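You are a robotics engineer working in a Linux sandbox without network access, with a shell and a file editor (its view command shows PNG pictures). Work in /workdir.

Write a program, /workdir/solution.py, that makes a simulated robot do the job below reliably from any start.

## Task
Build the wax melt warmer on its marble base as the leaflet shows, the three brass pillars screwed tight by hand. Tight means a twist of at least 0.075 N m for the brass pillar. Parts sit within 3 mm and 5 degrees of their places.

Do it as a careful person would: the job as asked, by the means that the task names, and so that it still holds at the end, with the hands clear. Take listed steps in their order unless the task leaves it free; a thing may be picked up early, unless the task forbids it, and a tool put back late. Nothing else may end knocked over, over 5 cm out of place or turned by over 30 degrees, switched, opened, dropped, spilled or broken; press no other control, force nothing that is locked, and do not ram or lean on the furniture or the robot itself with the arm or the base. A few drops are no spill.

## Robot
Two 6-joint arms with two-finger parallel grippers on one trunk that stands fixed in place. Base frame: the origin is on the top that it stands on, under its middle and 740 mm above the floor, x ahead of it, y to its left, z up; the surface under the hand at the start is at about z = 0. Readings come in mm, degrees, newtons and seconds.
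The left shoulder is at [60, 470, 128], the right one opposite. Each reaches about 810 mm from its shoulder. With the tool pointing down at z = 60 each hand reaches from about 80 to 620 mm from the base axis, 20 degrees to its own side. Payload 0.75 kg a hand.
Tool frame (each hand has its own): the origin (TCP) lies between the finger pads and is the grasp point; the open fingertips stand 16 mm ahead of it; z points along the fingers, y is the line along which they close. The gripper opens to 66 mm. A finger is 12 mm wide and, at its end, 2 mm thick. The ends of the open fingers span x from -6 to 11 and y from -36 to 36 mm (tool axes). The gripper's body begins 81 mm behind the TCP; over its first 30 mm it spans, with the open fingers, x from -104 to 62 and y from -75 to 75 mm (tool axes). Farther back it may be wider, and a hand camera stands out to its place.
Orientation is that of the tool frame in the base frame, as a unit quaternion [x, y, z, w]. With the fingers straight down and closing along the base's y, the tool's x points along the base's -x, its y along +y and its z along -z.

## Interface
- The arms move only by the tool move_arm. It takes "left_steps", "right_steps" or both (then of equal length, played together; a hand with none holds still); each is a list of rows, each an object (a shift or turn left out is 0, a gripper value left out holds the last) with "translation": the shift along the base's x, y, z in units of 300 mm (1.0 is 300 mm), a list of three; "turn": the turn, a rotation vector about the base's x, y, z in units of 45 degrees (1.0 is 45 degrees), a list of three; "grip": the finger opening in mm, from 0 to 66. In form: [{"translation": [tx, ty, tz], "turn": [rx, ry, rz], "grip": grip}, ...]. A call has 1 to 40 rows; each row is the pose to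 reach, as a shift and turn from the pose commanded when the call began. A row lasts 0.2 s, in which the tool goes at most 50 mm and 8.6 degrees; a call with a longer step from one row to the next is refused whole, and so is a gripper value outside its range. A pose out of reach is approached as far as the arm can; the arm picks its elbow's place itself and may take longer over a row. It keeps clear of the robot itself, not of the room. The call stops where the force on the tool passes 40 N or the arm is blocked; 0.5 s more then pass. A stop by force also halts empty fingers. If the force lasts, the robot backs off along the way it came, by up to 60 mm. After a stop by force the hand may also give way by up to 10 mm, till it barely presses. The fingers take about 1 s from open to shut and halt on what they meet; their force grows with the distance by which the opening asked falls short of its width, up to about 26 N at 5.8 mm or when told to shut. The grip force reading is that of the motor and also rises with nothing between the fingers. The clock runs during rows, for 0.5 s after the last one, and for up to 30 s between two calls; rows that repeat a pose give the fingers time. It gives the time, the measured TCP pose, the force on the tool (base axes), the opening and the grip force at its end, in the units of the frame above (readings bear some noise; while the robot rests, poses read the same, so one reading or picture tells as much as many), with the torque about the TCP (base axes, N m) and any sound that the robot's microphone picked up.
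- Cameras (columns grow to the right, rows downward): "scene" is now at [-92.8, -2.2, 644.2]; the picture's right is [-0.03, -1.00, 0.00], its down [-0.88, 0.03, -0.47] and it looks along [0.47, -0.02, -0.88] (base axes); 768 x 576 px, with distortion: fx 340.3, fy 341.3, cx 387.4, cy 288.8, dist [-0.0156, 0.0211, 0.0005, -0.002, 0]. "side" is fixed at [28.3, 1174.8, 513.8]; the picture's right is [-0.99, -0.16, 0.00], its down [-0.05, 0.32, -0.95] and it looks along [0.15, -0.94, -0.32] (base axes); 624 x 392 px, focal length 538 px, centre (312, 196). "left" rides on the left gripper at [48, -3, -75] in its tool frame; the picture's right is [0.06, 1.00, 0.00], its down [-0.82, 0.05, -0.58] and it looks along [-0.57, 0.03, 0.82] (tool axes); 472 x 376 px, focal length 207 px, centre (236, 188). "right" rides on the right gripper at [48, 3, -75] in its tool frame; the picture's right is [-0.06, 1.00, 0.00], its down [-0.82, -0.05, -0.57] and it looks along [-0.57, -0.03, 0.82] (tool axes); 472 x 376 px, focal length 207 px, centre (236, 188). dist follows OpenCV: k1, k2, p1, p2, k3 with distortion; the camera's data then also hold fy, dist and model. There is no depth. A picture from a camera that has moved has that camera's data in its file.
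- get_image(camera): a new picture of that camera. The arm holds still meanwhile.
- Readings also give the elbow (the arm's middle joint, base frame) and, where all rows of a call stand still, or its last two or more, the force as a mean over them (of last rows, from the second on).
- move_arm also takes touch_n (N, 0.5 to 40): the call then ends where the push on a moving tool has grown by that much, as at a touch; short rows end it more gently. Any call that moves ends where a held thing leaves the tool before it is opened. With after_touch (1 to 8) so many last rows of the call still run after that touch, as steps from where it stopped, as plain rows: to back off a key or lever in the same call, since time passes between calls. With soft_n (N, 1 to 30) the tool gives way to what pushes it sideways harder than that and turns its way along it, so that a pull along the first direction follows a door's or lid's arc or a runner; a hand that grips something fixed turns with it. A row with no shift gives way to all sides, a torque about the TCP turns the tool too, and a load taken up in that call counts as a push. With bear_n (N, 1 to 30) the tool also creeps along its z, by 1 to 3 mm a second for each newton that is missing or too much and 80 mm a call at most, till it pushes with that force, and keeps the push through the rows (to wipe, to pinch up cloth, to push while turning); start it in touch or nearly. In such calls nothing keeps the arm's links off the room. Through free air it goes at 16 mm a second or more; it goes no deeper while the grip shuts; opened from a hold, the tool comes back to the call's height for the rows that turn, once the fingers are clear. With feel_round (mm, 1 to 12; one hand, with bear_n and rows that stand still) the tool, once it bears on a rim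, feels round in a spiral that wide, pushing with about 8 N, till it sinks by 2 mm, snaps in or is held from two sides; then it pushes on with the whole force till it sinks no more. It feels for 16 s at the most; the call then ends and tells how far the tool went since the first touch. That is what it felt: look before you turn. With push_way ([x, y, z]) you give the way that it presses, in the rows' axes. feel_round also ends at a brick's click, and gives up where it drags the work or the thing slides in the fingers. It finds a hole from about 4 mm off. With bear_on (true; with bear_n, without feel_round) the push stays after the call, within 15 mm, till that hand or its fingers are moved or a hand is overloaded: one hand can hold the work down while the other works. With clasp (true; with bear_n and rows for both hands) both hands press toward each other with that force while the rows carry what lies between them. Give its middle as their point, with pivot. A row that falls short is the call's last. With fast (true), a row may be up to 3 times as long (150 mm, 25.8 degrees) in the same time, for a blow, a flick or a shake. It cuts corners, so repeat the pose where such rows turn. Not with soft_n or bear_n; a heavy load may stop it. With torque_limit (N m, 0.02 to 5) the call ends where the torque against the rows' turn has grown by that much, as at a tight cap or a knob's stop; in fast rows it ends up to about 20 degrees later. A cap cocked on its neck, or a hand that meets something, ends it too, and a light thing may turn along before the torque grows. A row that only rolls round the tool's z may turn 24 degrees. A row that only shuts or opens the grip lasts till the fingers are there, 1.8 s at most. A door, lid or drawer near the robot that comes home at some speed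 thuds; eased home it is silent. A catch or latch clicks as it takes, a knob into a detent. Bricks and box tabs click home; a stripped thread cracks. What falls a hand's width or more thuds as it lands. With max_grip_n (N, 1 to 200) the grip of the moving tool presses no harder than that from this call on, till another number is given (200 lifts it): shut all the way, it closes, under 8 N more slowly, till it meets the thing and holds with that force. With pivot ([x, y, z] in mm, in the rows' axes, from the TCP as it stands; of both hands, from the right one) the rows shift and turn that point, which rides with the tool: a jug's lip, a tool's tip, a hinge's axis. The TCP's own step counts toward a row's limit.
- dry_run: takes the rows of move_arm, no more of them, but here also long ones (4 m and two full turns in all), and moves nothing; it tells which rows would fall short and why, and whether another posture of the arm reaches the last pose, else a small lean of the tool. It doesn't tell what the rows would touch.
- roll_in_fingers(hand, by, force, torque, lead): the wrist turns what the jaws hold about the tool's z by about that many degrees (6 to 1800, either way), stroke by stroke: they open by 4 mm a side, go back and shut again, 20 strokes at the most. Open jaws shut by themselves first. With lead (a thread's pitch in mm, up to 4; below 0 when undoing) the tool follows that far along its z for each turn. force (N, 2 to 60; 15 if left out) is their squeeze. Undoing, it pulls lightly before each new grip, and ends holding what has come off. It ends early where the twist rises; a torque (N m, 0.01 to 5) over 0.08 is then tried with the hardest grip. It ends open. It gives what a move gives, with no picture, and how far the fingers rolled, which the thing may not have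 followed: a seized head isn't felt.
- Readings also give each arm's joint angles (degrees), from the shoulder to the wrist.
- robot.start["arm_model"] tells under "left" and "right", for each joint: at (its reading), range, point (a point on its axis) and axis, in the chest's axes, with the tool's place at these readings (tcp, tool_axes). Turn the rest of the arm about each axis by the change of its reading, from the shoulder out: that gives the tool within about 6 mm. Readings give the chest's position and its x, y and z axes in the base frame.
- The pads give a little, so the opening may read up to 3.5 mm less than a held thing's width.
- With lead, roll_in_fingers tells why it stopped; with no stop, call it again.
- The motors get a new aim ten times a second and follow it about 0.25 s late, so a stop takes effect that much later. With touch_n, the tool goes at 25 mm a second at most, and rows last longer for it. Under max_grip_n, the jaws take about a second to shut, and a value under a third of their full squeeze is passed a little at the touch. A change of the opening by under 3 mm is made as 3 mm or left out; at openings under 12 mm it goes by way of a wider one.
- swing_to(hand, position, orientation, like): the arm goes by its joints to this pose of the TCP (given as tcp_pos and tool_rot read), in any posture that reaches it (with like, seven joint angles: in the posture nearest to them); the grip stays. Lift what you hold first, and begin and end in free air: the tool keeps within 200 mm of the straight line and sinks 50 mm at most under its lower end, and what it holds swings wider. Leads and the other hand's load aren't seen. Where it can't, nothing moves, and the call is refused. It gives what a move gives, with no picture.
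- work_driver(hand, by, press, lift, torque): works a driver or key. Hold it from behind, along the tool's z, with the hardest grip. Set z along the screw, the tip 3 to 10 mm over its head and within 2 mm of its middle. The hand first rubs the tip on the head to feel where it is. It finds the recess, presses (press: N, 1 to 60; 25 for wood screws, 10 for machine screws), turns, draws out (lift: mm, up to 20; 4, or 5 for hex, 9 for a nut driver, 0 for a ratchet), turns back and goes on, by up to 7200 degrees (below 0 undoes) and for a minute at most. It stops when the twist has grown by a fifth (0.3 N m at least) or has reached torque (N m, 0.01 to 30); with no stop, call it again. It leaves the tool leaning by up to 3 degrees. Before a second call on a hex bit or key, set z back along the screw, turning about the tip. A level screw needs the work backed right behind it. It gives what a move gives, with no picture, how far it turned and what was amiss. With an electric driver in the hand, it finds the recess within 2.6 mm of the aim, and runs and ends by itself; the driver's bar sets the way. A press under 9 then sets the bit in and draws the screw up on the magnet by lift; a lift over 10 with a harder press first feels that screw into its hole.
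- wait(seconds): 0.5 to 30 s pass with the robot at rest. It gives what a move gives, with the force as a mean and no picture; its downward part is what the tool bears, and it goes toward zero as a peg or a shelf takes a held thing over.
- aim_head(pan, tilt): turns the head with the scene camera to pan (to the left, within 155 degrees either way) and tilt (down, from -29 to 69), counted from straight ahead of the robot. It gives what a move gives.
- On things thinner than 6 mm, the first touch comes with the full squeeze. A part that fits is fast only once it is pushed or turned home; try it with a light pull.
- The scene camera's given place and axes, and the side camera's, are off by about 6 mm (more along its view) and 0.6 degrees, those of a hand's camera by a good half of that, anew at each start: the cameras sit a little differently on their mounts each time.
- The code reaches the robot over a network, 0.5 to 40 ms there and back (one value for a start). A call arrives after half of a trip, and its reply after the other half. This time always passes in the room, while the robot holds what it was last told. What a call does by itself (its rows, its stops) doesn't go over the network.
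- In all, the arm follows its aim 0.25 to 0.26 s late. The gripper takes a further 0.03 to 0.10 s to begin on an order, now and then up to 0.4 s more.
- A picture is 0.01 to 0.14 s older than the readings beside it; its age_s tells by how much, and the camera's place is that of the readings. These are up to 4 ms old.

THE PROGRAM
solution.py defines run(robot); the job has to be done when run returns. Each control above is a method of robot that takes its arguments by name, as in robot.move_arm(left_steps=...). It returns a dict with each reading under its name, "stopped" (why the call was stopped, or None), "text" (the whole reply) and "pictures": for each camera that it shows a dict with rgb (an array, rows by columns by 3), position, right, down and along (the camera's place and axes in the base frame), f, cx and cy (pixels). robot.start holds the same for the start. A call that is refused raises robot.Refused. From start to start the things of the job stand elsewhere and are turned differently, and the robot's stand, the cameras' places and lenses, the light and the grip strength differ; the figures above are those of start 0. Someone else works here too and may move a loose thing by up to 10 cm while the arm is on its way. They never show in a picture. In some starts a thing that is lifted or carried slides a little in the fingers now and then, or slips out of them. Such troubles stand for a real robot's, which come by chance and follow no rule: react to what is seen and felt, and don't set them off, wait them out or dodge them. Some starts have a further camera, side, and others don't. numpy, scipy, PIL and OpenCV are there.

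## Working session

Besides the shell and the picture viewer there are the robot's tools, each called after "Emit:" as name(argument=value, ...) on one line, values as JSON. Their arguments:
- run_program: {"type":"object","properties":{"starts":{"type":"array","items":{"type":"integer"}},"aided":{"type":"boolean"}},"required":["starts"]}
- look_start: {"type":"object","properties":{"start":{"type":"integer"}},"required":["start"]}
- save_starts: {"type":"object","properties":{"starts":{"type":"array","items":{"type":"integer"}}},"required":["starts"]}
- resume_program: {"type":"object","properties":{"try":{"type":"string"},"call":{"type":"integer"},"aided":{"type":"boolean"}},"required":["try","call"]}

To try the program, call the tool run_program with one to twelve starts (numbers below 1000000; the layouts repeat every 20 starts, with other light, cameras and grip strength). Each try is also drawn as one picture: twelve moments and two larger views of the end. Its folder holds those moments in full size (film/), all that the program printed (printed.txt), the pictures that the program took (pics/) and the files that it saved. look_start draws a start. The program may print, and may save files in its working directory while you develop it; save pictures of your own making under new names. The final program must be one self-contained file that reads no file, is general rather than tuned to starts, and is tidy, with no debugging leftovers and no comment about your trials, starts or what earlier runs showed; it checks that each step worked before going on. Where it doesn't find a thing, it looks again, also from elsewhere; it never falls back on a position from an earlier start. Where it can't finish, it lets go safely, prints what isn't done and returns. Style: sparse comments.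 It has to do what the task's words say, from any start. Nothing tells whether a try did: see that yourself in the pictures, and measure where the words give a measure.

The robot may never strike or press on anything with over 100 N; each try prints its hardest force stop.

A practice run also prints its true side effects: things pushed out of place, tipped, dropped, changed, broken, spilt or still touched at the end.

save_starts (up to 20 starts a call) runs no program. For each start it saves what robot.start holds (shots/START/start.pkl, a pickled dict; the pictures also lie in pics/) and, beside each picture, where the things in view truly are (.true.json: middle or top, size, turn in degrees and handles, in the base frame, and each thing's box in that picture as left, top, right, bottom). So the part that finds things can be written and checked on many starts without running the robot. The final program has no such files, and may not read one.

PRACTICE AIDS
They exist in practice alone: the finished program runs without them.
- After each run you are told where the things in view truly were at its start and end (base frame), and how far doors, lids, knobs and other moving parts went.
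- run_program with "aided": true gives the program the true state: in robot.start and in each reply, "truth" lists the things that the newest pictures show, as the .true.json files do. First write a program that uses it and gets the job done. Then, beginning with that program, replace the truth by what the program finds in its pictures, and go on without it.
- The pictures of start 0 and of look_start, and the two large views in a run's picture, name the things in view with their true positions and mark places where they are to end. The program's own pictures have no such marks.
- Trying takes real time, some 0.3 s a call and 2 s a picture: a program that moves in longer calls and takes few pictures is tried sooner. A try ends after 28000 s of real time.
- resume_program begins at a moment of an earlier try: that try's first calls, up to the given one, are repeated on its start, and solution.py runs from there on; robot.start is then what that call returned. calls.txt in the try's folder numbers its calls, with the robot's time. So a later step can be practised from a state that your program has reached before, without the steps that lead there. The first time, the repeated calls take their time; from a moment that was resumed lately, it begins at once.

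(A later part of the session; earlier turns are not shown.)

View /workdir/v/a.png

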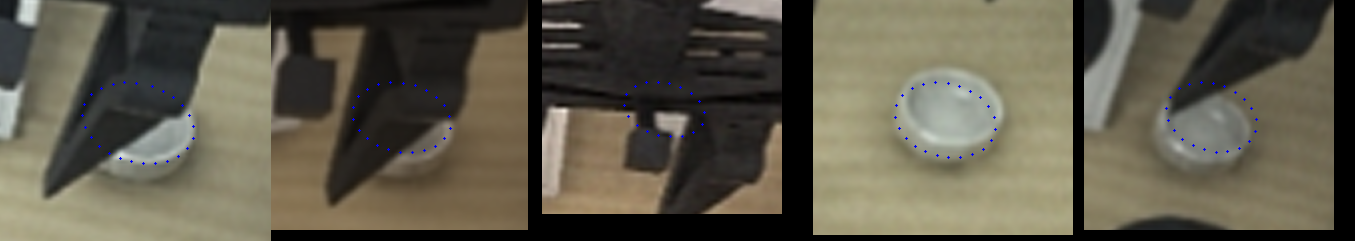

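Emit:
run_program(starts=[4,5,6,7,8,9], aided=true)

```text
start 4: the program ran to its end; ended at 800 s after 429 calls; force stops 0; side effects: none; picture: runs/020_start4/film.png
truly, at the start (base frame, mm): marble warmer base middle [403.0, 93.0, 15.0], turned -92.0 degrees; teal tealight holder middle [440.0, 366.0, 13.0], turned 49.0 degrees; red night light middle [133.0, 355.0, 11.0], turned -93.0 degrees; amber pane middle [296.0, 247.0, 48.0], turned -95.0 degrees; amber pane middle [346.0, 242.0, 48.0], turned -95.0 degrees; amber pane middle [395.0, 238.0, 48.0], turned -95.0 degrees; black top plate middle [359.0, -193.0, 9.0], turned -178.0 degrees; white melt dish middle [238.0, 92.0, 11.0], turned 15.0 degrees; purple wax melt middle [513.0, 330.0, 10.0], turned -10.0 degrees; brass pillar middle [358.0, -75.0, 59.0], turned -91.0 degrees; brass pillar middle [408.0, -76.0, 59.0], turned -91.0 degrees; brass pillar middle [458.0, -77.0, 59.0], turned -91.0 degrees; pane stand middle [346.0, 242.0, 12.0], turned -95.0 degrees; pillar block middle [408.0, -76.0, 11.0], turned -91.0 degrees; medium mould tube middle [373.0, -330.0, 40.0], turned -90.0 degrees; wide mould tube middle [278.0, -330.0, 31.0], turned -90.0 degrees
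truly, at the end (base frame, mm): marble warmer base middle [400.0, 111.0, 15.0], turned -98.0 degrees; teal tealight holder middle [400.0, 111.0, 31.0], turned 12.0 degrees; red night light middle [400.0, 111.0, 48.0], turned -84.0 degrees; amber pane middle [415.0, 74.0, 56.0], turned 22.0 degrees; amber pane middle [361.0, 116.0, 56.0], turned -98.0 degrees; amber pane middle [424.0, 141.0, 56.0], turned -38.0 degrees; black top plate middle [400.0, 111.0, 122.0], turned 141.0 degrees; white melt dish middle [401.0, 111.0, 135.0], turned 96.0 degrees; purple wax melt middle [400.0, 109.0, 145.0], turned -33.0 degrees; brass pillar middle [455.0, 103.0, 71.0], turned -78.0 degrees; brass pillar middle [379.0, 163.0, 71.0], turned -81.0 degrees; brass pillar middle [365.0, 67.0, 71.0], turned -79.0 degrees; pane stand middle [346.0, 242.0, 12.0], turned -95.0 degrees; warmer leaflet middle [643.0, 79.0, 133.0], turned -90.0 degrees; pillar block middle [408.0, -76.0, 11.0], turned -92.0 degrees; yellow mould foot middle [278.0, -420.0, 10.0], turned -90.0 degrees
, -11.8, 2.5]
 place t411 True f59
   twist t448 l tilt 0 0.05 by 299  13.3
   twist t461 l tilt 0 0.05 by 299  13.3
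   twist t474 l tilt 0 0.05 by 300  13.3
   twist t491 l tilt 0 0.05 by 184 STOP 13.3
   twist t503 l tilt 0 0.14 by 29  13.3
   twist t510 l tilt 0 0.09 by 2 STOP 13.3
 screwed [408.8 107.8] -8.1
CK 5 288
 pick t525 l amber pane tilt 8 True open 2.0 [ 2.9  0.1 -0.6 -0.1  0.2 -0.5] f68
   down (0, 0) -3 [-0.4  0.6 -0.2  0.1  0.1  0.1] [1.9, -3.4, 13.1]
 place t550 True f72
 seated True 0.80 [ 0.2 -0.2 -0.   1.8  1.   0.4] true [415.0, 74.0] y22 t2 z[18.0, 94.0] | true [400.0, 111.0] y-98 t0 z[0.0, 30.0]
CK 6 310
 pick t569 l amber pane tilt 8 True open 2.0 [ 1.5  0.3 -0.8 -0.2 -0.3 -0.5] f76
   down (0, 0) -3 [ 0.6 -0.   0.5 -0.1  0.1 -0. ] [-0.7, 1.6, 8.6]
 place t588 True f80
 seated True 0.94 [ 0.6 -0.4 -0.2  0.4 -0.5 -0.1] true [361.0, 116.0] y-98 t0 z[18.0, 94.0] | true [400.0, 111.0] y-98 t0 z[0.0, 30.0]
CK 7 328
 pick t604 l amber pane tilt 8 True open 2.0 [-0.5  0.1 -1.1 -0.3 -0.9 -0.1] f84
   down (0, 0) -3 [ 1.1  0.4 11.6  0.3  0.8  0.2] [-11.6, 8.7, 18.0]
   down (0, 0) -7 [-0.7  0.5  5.1  0.2  0.8 -0. ] [0.0, 0.5, 2.6]
   down (0, 0) -3 [0.4 0.3 2.1 0.2 0.4 0.2] [-4.5, 2.8, 13.5]
 place t638 True f90
 seated True 1.00 [-0.1  0.2 -0.5  0.1 -0.   0.1] true [424.0, 141.0] y-38 t0 z[18.0, 94.0] | true [400.0, 111.0] y-98 t0 z[0.0, 30.0]
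CK 8 353
 pick t662 r top plate tilt 38 False open 65.5  f95
 pick t675 r top plate tilt 38 False open 65.5  f97
 pick t698 r top plate tilt 38 True open 55.4 [-0.5  0.3 -0.9  0.2  0.4  0.3] f100
   down (0, 0) -3 [ 0.4  1.1  4.5  0.5 -0.4  0.3] [-1.5, -0.6, 3.4]
   down (0, 0) -7 [ 0.8  1.4 -0.9  0.5 -0.6  0.1] [-0.8, 2.0, 6.6]
 place t718 True f104
 seated True 0.94 [ 0.  0. -0. -0. -0. -0.] true [400.0, 111.0] y141 t0 z[113.0, 130.0] | true [400.0, 111.0] y-98 t0 z[0.0, 30.0]
CK 9 390
 pick t744 l melt dish tilt 0 True open 58.5 [ 0.  -0.4  0.3 -0.2  0.3 -0.4] f108
   down (0, 0) -3 [-0.7  0.2  1.9 -0.1  0.1  0.1] [6.7, -6.3, 1.5]
 place t761 True f112
 seated True 1.00 [-0.4  0.1  0.9 -0.2  0.4 -0. ] true [401.0, 110.0] y97 t0 z[124.0, 147.0] | true [400.0, 111.0] y-98 t0 z[0.0, 30.0]
CK 10 409
 pick t779 l wax melt tilt 0 True open 31.6 [-0.2 -0.3 -0.4  0.2  1.2  0. ] f117
   down (0, 0) -3 [ 1.  -1.6  0.8 -0.3 -0.6 -0.1] [2.6, -3.0, 11.0]
 place t797 True f121
 seated True 0.95 [ 0.8 -1.9  2.7  0.3 -0.1  0. ] true [400.0, 109.0] y-33 t0 z[135.0, 155.0] | true [400.0, 111.0] y-98 t0 z[0.0, 30.0]

start 5: the program ran to its end; ended at 789 s after 418 calls; force stops 0; side effects: melt dish is still touched; picture: runs/020_start5/film.png
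truly, at the start (base frame, mm): marble warmer base middle [280.0, 33.0, 15.0], turned -88.0 degrees; teal tealight holder middle [244.0, 417.0, 13.0], turned 80.0 degrees; red night light middle [506.0, 315.0, 11.0], turned -78.0 degrees; amber pane middle [230.0, 172.0, 48.0], turned -79.0 degrees; amber pane middle [279.0, 181.0, 48.0], turned -79.0 degrees; amber pane middle [328.0, 191.0, 48.0], turned -79.0 degrees; black top plate middle [306.0, -227.0, 9.0], turned 107.0 degrees; white melt dish middle [444.0, -222.0, 11.0], turned 105.0 degrees; purple wax melt middle [415.0, 212.0, 10.0], turned -27.0 degrees; brass pillar middle [341.0, -93.0, 59.0], turned -88.0 degrees; brass pillar middle [391.0, -92.0, 59.0], turned -88.0 degrees; brass pillar middle [441.0, -90.0, 59.0], turned -88.0 degrees; pillar block middle [391.0, -92.0, 11.0], turned -88.0 degrees; pane stand middle [279.0, 181.0, 12.0], turned -79.0 degrees; warmer leaflet middle [597.0, 3.0, 133.0], turned -91.0 degrees; medium mould tube middle [323.0, -380.0, 40.0], turned -90.0 degrees
truly, at the end (base frame, mm): marble warmer base middle [275.0, 19.0, 15.0], turned -93.0 degrees; teal tealight holder middle [275.0, 19.0, 31.0], turned 32.0 degrees; red night light middle [275.0, 18.0, 48.0], turned -127.0 degrees; amber pane middle [292.0, -16.0, 56.0], turned -153.0 degrees; amber pane middle [297.0, 51.0, 56.0], turned -33.0 degrees; amber pane middle [234.0, 21.0, 56.0], turned -93.0 degrees; black top plate middle [275.0, 18.0, 122.0], turned 147.0 degrees; white melt dish middle [278.0, 18.0, 178.0], turned 147.0 degrees; purple wax melt middle [277.0, 15.0, 188.0], turned -59.0 degrees; brass pillar middle [250.0, 69.0, 71.0], turned -57.0 degrees; brass pillar middle [331.0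, 15.0, 71.0], turned -90.0 degrees; brass pillar middle [244.0, -28.0, 71.0], turned -58.0 degrees; pillar block middle [390.0, -92.0, 11.0], turned -88.0 degrees; medium mould tube middle [323.0, -380.0, 40.0], turned -90.0 degrees; pane stand middle [280.0, 182.0, 12.0], turned -80.0 degrees; red mould foot middle [323.0, -470.0, 10.0], turned -90.0 degrees
lt 0 0.14 by 30  12.9
   twist t405 r tilt 0 0.09 by 2 STOP 12.9
 screwed [287.6  24.4] -5.1
CK 4 221
 pick t421 r brass pillar tilt 0 True open 12.9 [-0.9 -0.3 -0.7  0.1  0.1 -0.1] f54
   down (0, 0) -3 [ 0.5  1.   0.4 -0.  -0.   0.2] [-0.3, 0.6, 13.9]
 place t439 True f58
   twist t455 r tilt 0 0.05 by 300  12.9
   twist t474 r tilt 0 0.05 by 299  12.9
   twist t497 r tilt 0 0.05 by 299  12.9
   twist t516 r tilt 0 0.05 by 200 STOP 12.9
   twist t523 r tilt 0 0.14 by 28  12.9
   twist t534 r tilt 0 0.09 by 17 STOP 12.9
 screwed [280.6  16.2] -3.4
CK 5 294
 pick t559 l amber pane tilt 8 True open 1.8 [-0.2  0.7 -0.3 -0.2 -1.1  0.1] f66
   down (0, 0) -3 [ 0.5 -0.4 -0.1  0.2 -0.   0.3] [2.2, -3.3, 15.0]
 place t581 True f70
 seated True 0.90 [ 0.5  0.9  0.2  0.1  0.3 -0.1] true [292.0, -16.0] y-153 t0 z[18.0, 94.0] | true [275.0, 19.0] y-93 t0 z[0.0, 30.0]
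CK 6 317
 pick t601 l amber pane tilt 8 True open 1.8 [-1.1  0.6 -0.5 -0.2 -0.7  0.2] f74
   down (0, 0) -3 [ 0.3  0.4 -0.9  0.1 -0.   0.4] [-2.0, 1.6, 9.2]
 place t620 True f78
 seated True 1.00 [ 0.1  0.4 -0.4  0.2 -0.1  0. ] true [297.0, 51.0] y-33 t0 z[18.0, 94.0] | true [275.0, 19.0] y-93 t0 z[0.0, 30.0]
CK 7 336
 pick t636 l amber pane tilt 8 True open 1.8 [ 0.5  0.8 -2.6 -0.4  0.1 -0. ] f82
   down (0, 0) -3 [ 1.4  0.1 -0.5  0.1  0.   0.3] [0.6, 2.1, 8.8]
 place t654 True f86
 seated True 0.38 [ 0.2  0.1 -0.  -0.1  0.   0.5] true [234.0, 21.0] y-93 t3 z[18.0, 94.0] | true [275.0, 19.0] y-93 t0 z[0.0, 30.0]
CK 8 353
 pick t686 r top plate tilt 0 True open 54.6 [-0.  -0.   1.5  0.3  0.5 -0. ] f91
   down (0, 0) -3 [ 1.1 -0.3 -0.1 -0.7 -0.3  0.1] [7.2, 12.4, 0.8]
 place t699 True f95
 seated True 0.85 [-0.   0.1 -0.  -0.4  0.   0.1] true [275.0, 18.0] y147 t0 z[113.0, 130.0] | true [275.0, 19.0] y-93 t0 z[0.0, 30.0]
CK 9 374
 pick t718 r melt dish tilt 0 True open 58.4 [-0.7  0.1 -0.1 -0.  -0.   0.2] f99
   down (0, 0) -3 [-0.9  0.7  1.8 -0.  -0.4  0.1] [2.4, 4.3, -0.5]
 place t740 True f103
 seated True 1.00 [ 0.1 -0.6  1.8 -0.5 -0.3  0. ] true [275.0, 18.0] y146 t0 z[124.0, 147.0] | true [275.0, 19.0] y-93 t0 z[0.0, 30.0]
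CK 10 396
 pick t764 l wax melt tilt 0 True open 31.8 [ 1.4  0.1 -0.2 -0.   0.3 -0.1] f107
   down (0, 0) -3 [ 1.1 -1.7  5.1 -0.7 -0.9  0.2] [4.2, -7.9, 7.3]
   down (0, 0) -7 [ 1.4 -1.4  0.3 -0.8 -1.1  0.1] [-0.1, -1.7, 9.9]
 place t785 True f111
 seated True 0.04 [-0.3 -0.5  0.1  0.1 -0.1  0. ] true [277.0, 15.0] y-59 t1 z[177.0, 198.0] | true [275.0, 19.0] y-93 t0 z[0.0, 30.0]

start 6: the program ran to its end; ended at 752 s after 416 calls; force stops 1, the hardest at 40 N; side effects: melt dish is still touched; picture: runs/020_start6/film.png
truly, at the start (base frame, mm): marble warmer base middle [344.0, 127.0, 15.0], turned -80.0 degrees; teal tealight holder middle [191.0, 368.0, 13.0], turned -70.0 degrees; red night light middle [214.0, 455.0, 11.0], turned 174.0 degrees; amber pane middle [327.0, 331.0, 48.0], turned -102.0 degrees; amber pane middle [376.0, 321.0, 48.0], turned -102.0 degrees; amber pane middle [425.0, 311.0, 48.0], turned -102.0 degrees; black top plate middle [241.0, -146.0, 9.0], turned -94.0 degrees; white melt dish middle [560.0, -156.0, 11.0], turned -121.0 degrees; purple wax melt middle [391.0, 465.0, 10.0], turned 39.0 degrees; brass pillar middle [254.0, -14.0, 59.0], turned -88.0 degrees; brass pillar middle [304.0, -12.0, 59.0], turned -88.0 degrees; brass pillar middle [354.0, -11.0, 59.0], turned -88.0 degrees; pane stand middle [376.0, 321.0, 12.0], turned -102.0 degrees; pillar block middle [304.0, -12.0, 11.0], turned -88.0 degrees; warmer leaflet middle [620.0, 127.0, 133.0], turned -84.0 degrees; wide mould tube middle [278.0, -280.0, 31.0], turned -90.0 degrees
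truly, at the end (base frame, mm): marble warmer base middle [339.0, 132.0, 15.0], turned -76.0 degrees; teal tealight holder middle [339.0, 132.0, 31.0], turned -71.0 degrees; red night light middle [339.0, 132.0, 48.0], turned 128.0 degrees; amber pane middle [365.0, 105.0, 56.0], turned -136.0 degrees; amber pane middle [349.0, 170.0, 56.0], turned -16.0 degrees; amber pane middle [302.0, 122.0, 56.0], turned -76.0 degrees; black top plate middle [338.0, 131.0, 122.0], turned -76.0 degrees; white melt dish middle [336.0, 124.0, 154.0], turned 157.0 degrees; purple wax melt middle [391.0, 465.0, 10.0], turned 39.0 degrees; brass pillar middle [324.0, 78.0, 71.0], turned -60.0 degrees; brass pillar middle [393.0, 146.0, 71.0], turned -132.0 degrees; brass pillar middle [300.0, 172.0, 71.0], turned -75.0 degrees; pillar block middle [304.0, -12.0, 11.0], turned -88.0 degrees; pane stand middle [374.0, 321.0, 12.0], turned -102.0 degrees; warmer leaflet middle [620.0, 127.0, 133.0], turned -84.0 degrees; medium mould tube middle [373.0, -280.0, 40.0], turned -90.0 degrees
   twist t464 l tilt 0 0.09 by 4 STOP 13.0
 screwed [343.4 130.1] 10.0
CK 5 271
 pick t480 l amber pane tilt 8 True open 1.8 [ 0.7  0.9 -2.2 -0.8  1.  -0.1] f66
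   down (0, 0) -3 [ 0.2 -0.5  0.9 -0.2 -0.1  0.2] [1.6, -0.7, 14.0]
 place t502 True f70
 seated True 1.00 [ 0.  -0.5 -0.1  0.1 -0.5 -0.5] true [369.0, 101.0] y-140 t0 z[18.0, 94.0] | true [344.0, 131.0] y-80 t0 z[0.0, 30.0]
CK 6 293
 pick t519 l amber pane tilt 8 True open 1.8 [ 2.2  0.7 -4.4 -0.7  1.9 -0.1] f74
   down (0, 0) -3 [ 0.5 -0.1 -0.2  0.2  0.2  0.1] [-2.2, 0.2, 9.4]
 place t543 True f78
 seated True 1.00 [-0.5  0.6  0.1  0.  -0.3  0.1] true [357.0, 168.0] y-20 t0 z[18.0, 94.0] | true [344.0, 131.0] y-80 t0 z[0.0, 30.0]
CK 7 313
 pick t561 l amber pane tilt 8 True open 1.8 [ 3.3  0.4 -1.3 -0.4  1.7 -0.1] f82
   down (0, 0) -3 [ 0.3  0.2  0.  -0.1  0.3  0.2] [0.1, 1.3, 12.3]
 place t584 True f86
 seated True 1.00 [ 0.5 -0.2 -0.6  0.7  0.  -0.5] true [306.0, 124.0] y-80 t0 z[18.0, 94.0] | true [344.0, 131.0] y-80 t0 z[0.0, 30.0]
CK 8 333
 pick t611 l top plate tilt 22 True open 55.4 [-0.1 -0.3 -1.8 -0.2 -0.5 -0.5] f91
   down (0, 0) -3 [ 0.1  0.3 -1.1  0.  -0.2 -0.1] [-5.0, 2.9, 12.4]
 place t626 True f95
 seated True 0.95 [-0.   0.  -0.   0.  -0.1  0.6] true [344.0, 131.0] y-80 t0 z[113.0, 130.0] | true [344.0, 131.0] y-80 t0 z[0.0, 30.0]
CK 9 356
 pick t657 r melt dish tilt 38 True open 59.1 [-1.7  0.  -0.4 -0.2 -1.   0. ] f99
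   down (0, 0) -3 [ 1.3  1.6  3.4  5.  -1.  -0.1] [-0.8, -6.9, 2.1]
   down (0, 0) -7 [ 1.2  1.7  3.5  5.3 -1.3  0.4] [-0.7, 1.2, 8.2]
   down (0, 0) -3 [ 7.3  7.1 22.3 26.8 33.9  6.8] [-0.5, 0.0, 14.3]
   down (0, 0) -7 [ 7.7  5.9 21.4 27.1 33.9  7.6] [1.0, 1.4, 15.5]
   down (0, 1.5) -3 [ 2.1  2.6 21.5 28.9 41.4  0.5] [8.1, 17.7, 32.8]
   down (0, 1.5) -7 [ 2.5  2.4 21.7 29.1 41.6  0.2] [8.6, 12.9, 28.3]
   down (0, -1.5) -3 [ 0.2  3.9 21.7 28.4 40.4 -1.2] [6.8, 13.7, 20.9]
   down (0, -1.5) -7 [-1.1  3.3 21.4 28.6 41.4 -2.4] [3.6, -0.8, 15.8]
  ! follow Trouble stopped in row 5 (right hand): the force on the tool passed its limit at 40 N (the readings are from after the stop); the commanded pose is now the measured one
  ! place Trouble stopped in row 5 (right hand): the force on the tool passed its limit at 40 N (the readings are from after the stop); the commanded pose is now the measured one
TROUBLE stopped in row 5 (right hand): the force on the tool passed its limit at 40 N (the readings are from after the stop); the commanded pose is now the measured one

start 7: the program ran to its end; ended at 683 s after 365 calls; force stops 1, the hardest at 50 N; side effects: none; picture: runs/020_start7/film.png
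truly, at the start (base frame, mm): marble warmer base middle [367.0, 24.0, 15.0], turned -173.0 degrees; teal tealight holder middle [269.0, 346.0, 13.0], turned -144.0 degrees; red night light middle [575.0, 354.0, 11.0], turned -142.0 degrees; amber pane middle [268.0, 230.0, 48.0], turned -98.0 degrees; amber pane middle [318.0, 224.0, 48.0], turned -98.0 degrees; amber pane middle [367.0, 217.0, 48.0], turned -98.0 degrees; black top plate middle [139.0, -5.0, 9.0], turned -4.0 degrees; white melt dish middle [236.0, -172.0, 11.0], turned 155.0 degrees; purple wax melt middle [446.0, 243.0, 10.0], turned -121.0 degrees; brass pillar middle [387.0, -116.0, 59.0], turned -108.0 degrees; brass pillar middle [435.0, -132.0, 59.0], turned -108.0 degrees; brass pillar middle [482.0, -148.0, 59.0], turned -108.0 degrees; pane stand middle [318.0, 224.0, 12.0], turned -98.0 degrees; pillar block middle [435.0, -132.0, 11.0], turned -108.0 degrees; medium mould tube middle [373.0, -380.0, 40.0], turned -90.0 degrees; warmer leaflet middle [637.0, 78.0, 133.0], turned -88.0 degrees
truly, at the end (base frame, mm): marble warmer base middle [360.0, 30.0, 15.0], turned -177.0 degrees; teal tealight holder middle [360.0, 30.0, 31.0], turned -156.0 degrees; red night light middle [360.0, 31.0, 48.0], turned -109.0 degrees; amber pane middle [395.0, 13.0, 56.0], turned -117.0 degrees; amber pane middle [357.0, 69.0, 56.0], turned 3.0 degrees; amber pane middle [327.0, 9.0, 56.0], turned -57.0 degrees; black top plate middle [139.0, -5.0, 9.0], turned -4.0 degrees; white melt dish middle [236.0, -172.0, 11.0], turned 155.0 degrees; purple wax melt middle [446.0, 243.0, 10.0], turned -121.0 degrees; brass pillar middle [407.0, 61.0, 71.0], turned -103.0 degrees; brass pillar middle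 [310.0, 55.0, 71.0], turned -72.0 degrees; brass pillar middle [363.0, -26.0, 71.0], turned -87.0 degrees; pane stand middle [317.0, 224.0, 12.0], turned -98.0 degrees; yellow mould foot middle [278.0, -470.0, 10.0], turned -90.0 degrees; wide mould tube middle [278.0, -380.0, 31.0], turned -90.0 degrees; medium mould tube middle [373.0, -380.0, 40.0], turned -90.0 degrees
t t271 l tilt 0 0.14 by 15 STOP 12.9
   twist t276 l tilt 0 0.09 by 0 STOP 12.9
 screwed [368.7  26. ] 38.0
CK 3 145
 pick t299 r brass pillar tilt 8 True open 12.9 [-0.1 -0.7 -1.   0.3  0.3  0. ] f44
   down (0, 0) -3 [ 1.3 -0.1 -1.  -0.1 -0.1 -0.1] [-0.7, 2.8, 8.2]
 place t316 True f48
   twist t345 l tilt 0 0.05 by 299  12.9
   twist t360 l tilt 0 0.05 by 299  12.9
   twist t380 l tilt 0 0.05 by 300  12.9
   twist t398 l tilt 0 0.05 by 190 STOP 13.1
   twist t408 l tilt 0 0.14 by 29  12.9
   twist t413 l tilt 0 0.09 by 2 STOP 12.9
 screwed [361.4  30.3] 32.6
CK 4 225
 pick t437 r brass pillar tilt 0 True open 12.9 [ 2.5 -0.7 -0.9  0.1  1.  -0.1] f57
   down (0, 0) -3 [ 0.1  0.4 -1.   0.  -0.2  0.2] [-0.7, -1.2, 6.8]
 place t450 True f61
   twist t465 r tilt 0 0.05 by 299  12.9
   twist t480 r tilt 0 0.05 by 300  12.9
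   twist t493 r tilt 0 0.05 by 299  12.9
   twist t505 r tilt 0 0.05 by 175 STOP 12.9
   twist t515 r tilt 0 0.14 by 23 STOP 12.9
   twist t522 r tilt 0 0.09 by 2 STOP 12.9
 screwed [361.5  28.5] 33.0
CK 5 289
 pick t545 l amber pane tilt 8 True open 1.7 [ 3.  -0.7 -1.9  0.6  1.2 -0.4] f69
   down (0, 0) -3 [ 0.6 -0.1  0.8 -0.2  0.2  0. ] [2.1, -1.1, 8.6]
 place t567 True f73
 seated True 1.00 [ 0.6 -0.2 -0.4 -0.  -0.3 -0.2] true [395.0, 13.0] y-117 t0 z[18.0, 94.0] | true [360.0, 30.0] y-177 t0 z[0.0, 30.0]
CK 6 311
 pick t586 l amber pane tilt 8 True open 1.7 [ 0.8 -0.7 -0.7  0.6  1.1  0.2] f77
   down (0, 0) -3 [-0.1 -0.2  0.9  0.2 -0.   0.1] [0.3, -1.1, 7.7]
 place t611 True f81
 seated True 1.00 [-0.6  0.3  0.1  0.3 -0.3  0.1] true [357.0, 69.0] y3 t0 z[18.0, 94.0] | true [360.0, 30.0] y-177 t0 z[0.0, 30.0]
CK 7 333
 pick t629 l amber pane tilt 8 True open 1.7 [ 2.1  0.7 -2.9 -0.4  2.6 -0. ] f85
   down (0, 0) -3 [-1.  -0.2  0.1  0.4  0.5 -0.2] [-3.5, 3.9, 2.8]
 place t652 True f89
 seated True 0.98 [ 0.   0.5  0.5 -0.  -0.4 -0.1] true [327.0, 9.0] y-57 t0 z[18.0, 94.0] | true [360.0, 30.0] y-177 t0 z[0.0, 30.0]
CK 8 353
  ! follow Trouble stopped in row 7 (left hand): the force on the tool passed its limit at 50 N (the readings are from after the stop); the commanded pose is now the measured one
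  ! pick Trouble stopped in row 7 (left hand): the force on the tool passed its limit at 50 N (the readings are from after the stop); the commanded pose is now the measured one
TROUBLE stopped in row 7 (left hand): the force on the tool passed its limit at 50 N (the readings are from after the stop); the commanded pose is now the measured one

start 8: the program ran to its end; ended at 804 s after 443 calls; force stops 0; side effects: melt dish is still touched; picture: runs/020_start8/film.png
truly, at the start (base frame, mm): marble warmer base middle [297.0, 82.0, 15.0], turned -100.0 degrees; teal tealight holder middle [277.0, 348.0, 13.0], turned -77.0 degrees; red night light middle [421.0, 7.0, 11.0], turned 119.0 degrees; amber pane middle [207.0, 248.0, 48.0], turned -93.0 degrees; amber pane middle [257.0, 246.0, 48.0], turned -93.0 degrees; amber pane middle [307.0, 244.0, 48.0], turned -93.0 degrees; black top plate middle [349.0, -219.0, 9.0], turned -92.0 degrees; white melt dish middle [484.0, -217.0, 11.0], turned -123.0 degrees; purple wax melt middle [396.0, 256.0, 10.0], turned 9.0 degrees; brass pillar middle [235.0, -56.0, 59.0], turned -93.0 degrees; brass pillar middle [285.0, -58.0, 59.0], turned -93.0 degrees; brass pillar middle [335.0, -61.0, 59.0], turned -93.0 degrees; pillar block middle [285.0, -58.0, 11.0], turned -93.0 degrees; pane stand middle [257.0, 246.0, 12.0], turned -93.0 degrees; medium mould tube middle [323.0, -330.0, 40.0], turned -90.0 degrees; wide mould tube middle [228.0, -330.0, 31.0], turned -90.0 degrees
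truly, at the end (base frame, mm): marble warmer base middle [293.0, 90.0, 15.0], turned -101.0 degrees; red night light middle [292.0, 91.0, 48.0], turned 113.0 degrees; amber pane middle [305.0, 53.0, 56.0], turned 19.0 degrees; amber pane middle [254.0, 97.0, 56.0], turned -101.0 degrees; amber pane middle [319.0, 120.0, 56.0], turned -41.0 degrees; black top plate middle [292.0, 91.0, 122.0], turned -101.0 degrees; white melt dish middle [292.0, 91.0, 177.0], turned -89.0 degrees; purple wax melt middle [293.0, 90.0, 186.0], turned -17.0 degrees; brass pillar middle [274.0, 143.0, 71.0], turned -125.0 degrees; brass pillar middle [348.0, 80.0, 71.0], turned -96.0 degrees; brass pillar middle [256.0, 48.0, 71.0], turned -80.0 degrees; pillar block middle [285.0, -60.0, 11.0], turned -92.0 degrees; pane stand middle [258.0, 246.0, 12.0], turned -93.0 degrees; red mould foot middle [323.0, -420.0, 10.0], turned -90.0 degrees; yellow mould foot middle [228.0, -420.0, 10.0], turned -90.0 degrees; medium mould tube middle [323.0, -330.0, 40.0], turned -90.0 degrees
1.6  6.5 -0.3 -0.8  0. ] [4.3, 11.1, 5.5]
   down (0, 0) -7 [ 4.8 -3.1  6.4 -0.6 -1.5 -0.4] [2.3, 3.2, 12.0]
   down (0, 0) -3 [ 1.8 -4.3  6.5 -0.8 -1.  -0.2] [5.1, 8.6, 14.1]
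   down (0, 0) -7 [ 2.8 -5.1  6.2 -1.2 -1.3  0. ] [2.6, 2.7, 11.7]
   down (0, 1.5) -3 [ 0.1  0.6  0.2 -0.3 -0.4  0.1] [4.2, 8.4, 2.3]
 place t456 True f64
   twist t476 r tilt 0 0.05 by 299  13.2
   twist t493 r tilt 1 0.05 by 299  13.2
   twist t511 r tilt 0 0.05 by 299  13.2
   twist t526 r tilt 0 0.05 by 193 STOP 13.2
   twist t538 r tilt 0 0.14 by 29  13.2
   twist t546 r tilt 0 0.09 by 2 STOP 13.2
 screwed [297.2  91. ] 108.8
CK 5 314
 pick t568 l amber pane tilt 8 True open 2.0 [ 0.4  0.6  1.  -0.3 -0.8 -0. ] f72
   down (0, 0) -3 [ 0.4  0.2 -0.1  0.1 -0.   0.1] [0.0, -2.3, 13.0]
 place t592 True f76
 seated True 1.00 [-0.5  0.  -0.4  0.3 -0.  -0.5] true [305.0, 53.0] y19 t0 z[18.0, 94.0] | true [293.0, 90.0] y-101 t0 z[0.0, 30.0]
CK 6 336
 pick t613 l amber pane tilt 8 True open 2.0 [-0.9  0.6 -1.9 -0.4 -0.5  0.1] f80
   down (0, 0) -3 [-0.7  0.3 -0.3  0.   0.1 -0.1] [1.2, -0.5, 6.7]
 place t630 True f84
 seated True 1.00 [ 0.4 -0.6 -0.5  0.7 -0.1 -0.3] true [254.0, 97.0] y-101 t0 z[18.0, 94.0] | true [293.0, 90.0] y-101 t0 z[0.0, 30.0]
CK 7 354
 pick t646 l amber pane tilt 8 True open 2.0 [ 1.5  0.7 -1.2 -0.6  0.9  0.2] f88
   down (0, 0) -3 [ 1.2  0.3 -0.2  0.   0.1 -0.1] [-3.4, 3.6, 12.9]
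 place t665 True f92
 seated True 0.98 [ 0.1  0.7  0.7  0.2 -0.4 -0.1] true [319.0, 120.0] y-41 t0 z[18.0, 94.0] | true [293.0, 90.0] y-101 t0 z[0.0, 30.0]
CK 8 372
 pick t698 r top plate tilt 15 True open 55.4 [ 0.  -0.1  0.8 -0.3 -0.1  0.3] f98
   down (0, 0) -3 [ 0.5 -0.5 -1.8 -0.2 -0.1 -0.2] [4.9, 11.6, 0.3]
 place t712 True f102
 seated True 0.82 [ 0.   0.  -0.  -0.1  0.1  0.1] true [292.0, 90.0] y-100 t0 z[113.0, 130.0] | true [293.0, 90.0] y-101 t0 z[0.0, 30.0]
CK 9 396
 pick t735 r melt dish tilt 22 True open 59.1 [-1.1 -0.2  0.2  0.2 -1.8  0.1] f107
   down (0, 0) -3 [ 0.2  0.5  1.4  0.2 -0.4 -0.1] [4.3, 7.9, 0.6]
 place t757 True f111
 seated True 1.00 [ 0.2 -0.1  0.2  0.  -0.6  0. ] true [292.0, 91.0] y-89 t0 z[124.0, 147.0] | true [293.0, 90.0] y-101 t0 z[0.0, 30.0]
CK 10 421
 pick t780 l wax melt tilt 0 True open 31.4 [ 1.2  0.3 -1.2 -0.3  0.5  0.1] f116
   down (0, 0) -3 [ 0.9 -0.6  2.9 -0.4 -0.5  0.2] [0.0, -1.3, 9.5]
 place t801 True f120
 seated True 0.07 [-0.3  0.  -0.1 -0.  -0.1  0. ] true [293.0, 90.0] y-17 t1 z[176.0, 197.0] | true [293.0, 90.0] y-101 t0 z[0.0, 30.0]

start 9: the program ran to its end; ended at 793 s after 435 calls; force stops 0; side effects: none; picture: runs/020_start9/film.png
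truly, at the start (base frame, mm): marble warmer base middle [364.0, 34.0, 15.0], turned -71.0 degrees; teal tealight holder middle [193.0, 91.0, 13.0], turned 98.0 degrees; red night light middle [185.0, 251.0, 11.0], turned 49.0 degrees; amber pane middle [291.0, 201.0, 48.0], turned -86.0 degrees; amber pane middle [340.0, 205.0, 48.0], turned -86.0 degrees; amber pane middle [390.0, 208.0, 48.0], turned -86.0 degrees; black top plate middle [145.0, -211.0, 9.0], turned 82.0 degrees; white melt dish middle [528.0, -279.0, 11.0], turned 140.0 degrees; purple wax melt middle [483.0, 301.0, 10.0], turned -152.0 degrees; brass pillar middle [293.0, -98.0, 59.0], turned -95.0 degrees; brass pillar middle [342.0, -102.0, 59.0], turned -95.0 degrees; brass pillar middle [392.0, -106.0, 59.0], turned -95.0 degrees; pane stand middle [340.0, 205.0, 12.0], turned -86.0 degrees; pillar block middle [342.0, -102.0, 11.0], turned -95.0 degrees; warmer leaflet middle [607.0, 2.0, 133.0], turned -81.0 degrees; wide mould tube middle [278.0, -380.0, 31.0], turned -90.0 degrees
truly, at the end (base frame, mm): marble warmer base middle [362.0, 37.0, 15.0], turned -74.0 degrees; teal tealight holder middle [361.0, 37.0, 31.0], turned 114.0 degrees; red night light middle [362.0, 37.0, 48.0], turned 50.0 degrees; amber pane middle [389.0, 10.0, 56.0], turned -134.0 degrees; amber pane middle [371.0, 75.0, 56.0], turned -14.0 degrees; amber pane middle [324.0, 26.0, 56.0], turned -74.0 degrees; black top plate middle [362.0, 37.0, 122.0], turned 46.0 degrees; white melt dish middle [362.0, 38.0, 135.0], turned -173.0 degrees; purple wax melt middle [361.0, 36.0, 145.0], turned 164.0 degrees; brass pillar middle [321.0, 76.0, 71.0], turned -73.0 degrees; brass pillar middle [415.0,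 53.0, 71.0], turned -89.0 degrees; brass pillar middle [348.0, -17.0, 71.0], turned -104.0 degrees; pillar block middle [342.0, -102.0, 11.0], turned -94.0 degrees; wide mould tube middle [278.0, -380.0, 31.0], turned -90.0 degrees; yellow mould foot middle [278.0, -470.0, 10.0], turned -90.0 degrees; pane stand middle [341.0, 205.0, 12.0], turned -86.0 degrees
4  1.5 -1.6 -0.1 -0.   0. ] [5.1, 7.9, 3.8]
 place t444 True f60
   twist t460 r tilt 0 0.05 by 299  12.9
   twist t478 r tilt 0 0.05 by 299  12.9
   twist t496 r tilt 0 0.05 by 299  12.9
   twist t510 r tilt 0 0.05 by 196 STOP 12.9
   twist t517 r tilt 0 0.14 by 16 STOP 12.9
   twist t522 r tilt 0 0.09 by 1 STOP 12.9
 screwed [367.8  37.9] 16.4
CK 5 297
 pick t550 l amber pane tilt 8 True open 1.7 [ 1.7  0.  -1.8  0.1  0.8 -0. ] f69
   down (0, 0) -3 [-1.4 -2.8 14.  -1.4  0.9  0.4] [4.3, -3.3, 20.3]
   down (0, 0) -7 [-1.3 -3.5 13.8 -1.6  0.7  0.4] [-0.3, 2.2, 20.6]
   down (0, 0) -3 [ 0.2 -0.6  1.  -0.2  0.2 -0. ] [6.4, -6.4, 13.6]
 place t586 True f75
 seated True 1.00 [-0.1  0.  -0.5  0.4 -0.1 -0.7] true [389.0, 10.0] y-134 t0 z[18.0, 94.0] | true [362.0, 37.0] y-74 t0 z[0.0, 30.0]
CK 6 332
 pick t606 l amber pane tilt 8 True open 1.7 [ 0.3  0.8 -1.8 -0.5  1.5  0.3] f79
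   down (0, 0) -3 [ 0.1  0.2  0.6  0.   0.1 -0.2] [-1.7, -1.0, 11.7]
 place t629 True f83
 seated True 0.98 [-0.3  0.4  0.8  0.2 -0.2 -0.1] true [371.0, 75.0] y-14 t0 z[18.0, 94.0] | true [362.0, 37.0] y-74 t0 z[0.0, 30.0]
CK 7 355
 pick t646 l amber pane tilt 8 True open 1.7 [ 0.8  0.7 -2.2 -0.4  1.5  0.1] f87
   down (0, 0) -3 [ 0.2  0.2  0.6  0.  -0.  -0.3] [0.5, 1.2, 6.9]
 place t664 True f91
 seated True 0.96 [ 0.1  0.6  0.5 -0.1 -0.3  0.1] true [324.0, 26.0] y-74 t0 z[18.0, 94.0] | true [362.0, 37.0] y-74 t0 z[0.0, 30.0]
CK 8 372
 pick t695 r top plate tilt 15 True open 55.5 [-0.2  0.1  1.2  0.1  0.2 -0.1] f96
   down (0, 0) -3 [-0.5  1.  -1.2  0.1 -0.5  0.2] [7.3, 13.1, 1.1]
 place t709 True f100
 seated True 0.88 [-0.  -0.   0.   0.1 -0.1  0.1] true [362.0, 36.0] y46 t0 z[113.0, 130.0] | true [362.0, 37.0] y-74 t0 z[0.0, 30.0]
CK 9 394
 pick t727 r melt dish tilt 15 True open 58.9 [ 0.2  0.2  0.8  0.3 -0.4  0.1] f104
   down (0, 0) -3 [-0.6  0.1  2.1  0.1 -0.7 -0.1] [5.0, 9.3, 2.9]
   down (0, 0) -7 [ 1.3  1.   1.7  0.3 -1.2 -0.1] [1.1, 2.1, 10.2]
 place t746 True f108
 seated True 1.00 [-0.4 -0.3  1.9  0.2 -0.4  0. ] true [362.0, 38.0] y-174 t0 z[124.0, 147.0] | true [362.0, 37.0] y-74 t0 z[0.0, 30.0]
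CK 10 413
 pick t769 l wax melt tilt 0 True open 31.7 [ 0.2  0.3 -0.7  0.2  1.1 -0.4] f113
   down (0, 0) -3 [ 0.1 -1.7  4.3 -0.3 -0.8 -0.2] [5.7, -8.2, 6.2]
   down (0, 0) -7 [ 1.3 -1.8  1.6 -0.3 -1.2 -0.1] [1.7, -3.3, 13.7]
 place t789 True f117
 seated True 0.84 [-0.  -1.6  2.6  0.4 -0.6  0. ] true [361.0, 36.0] y164 t0 z[135.0, 155.0] | true [362.0, 37.0] y-74 t0 z[0.0, 30.0]
```

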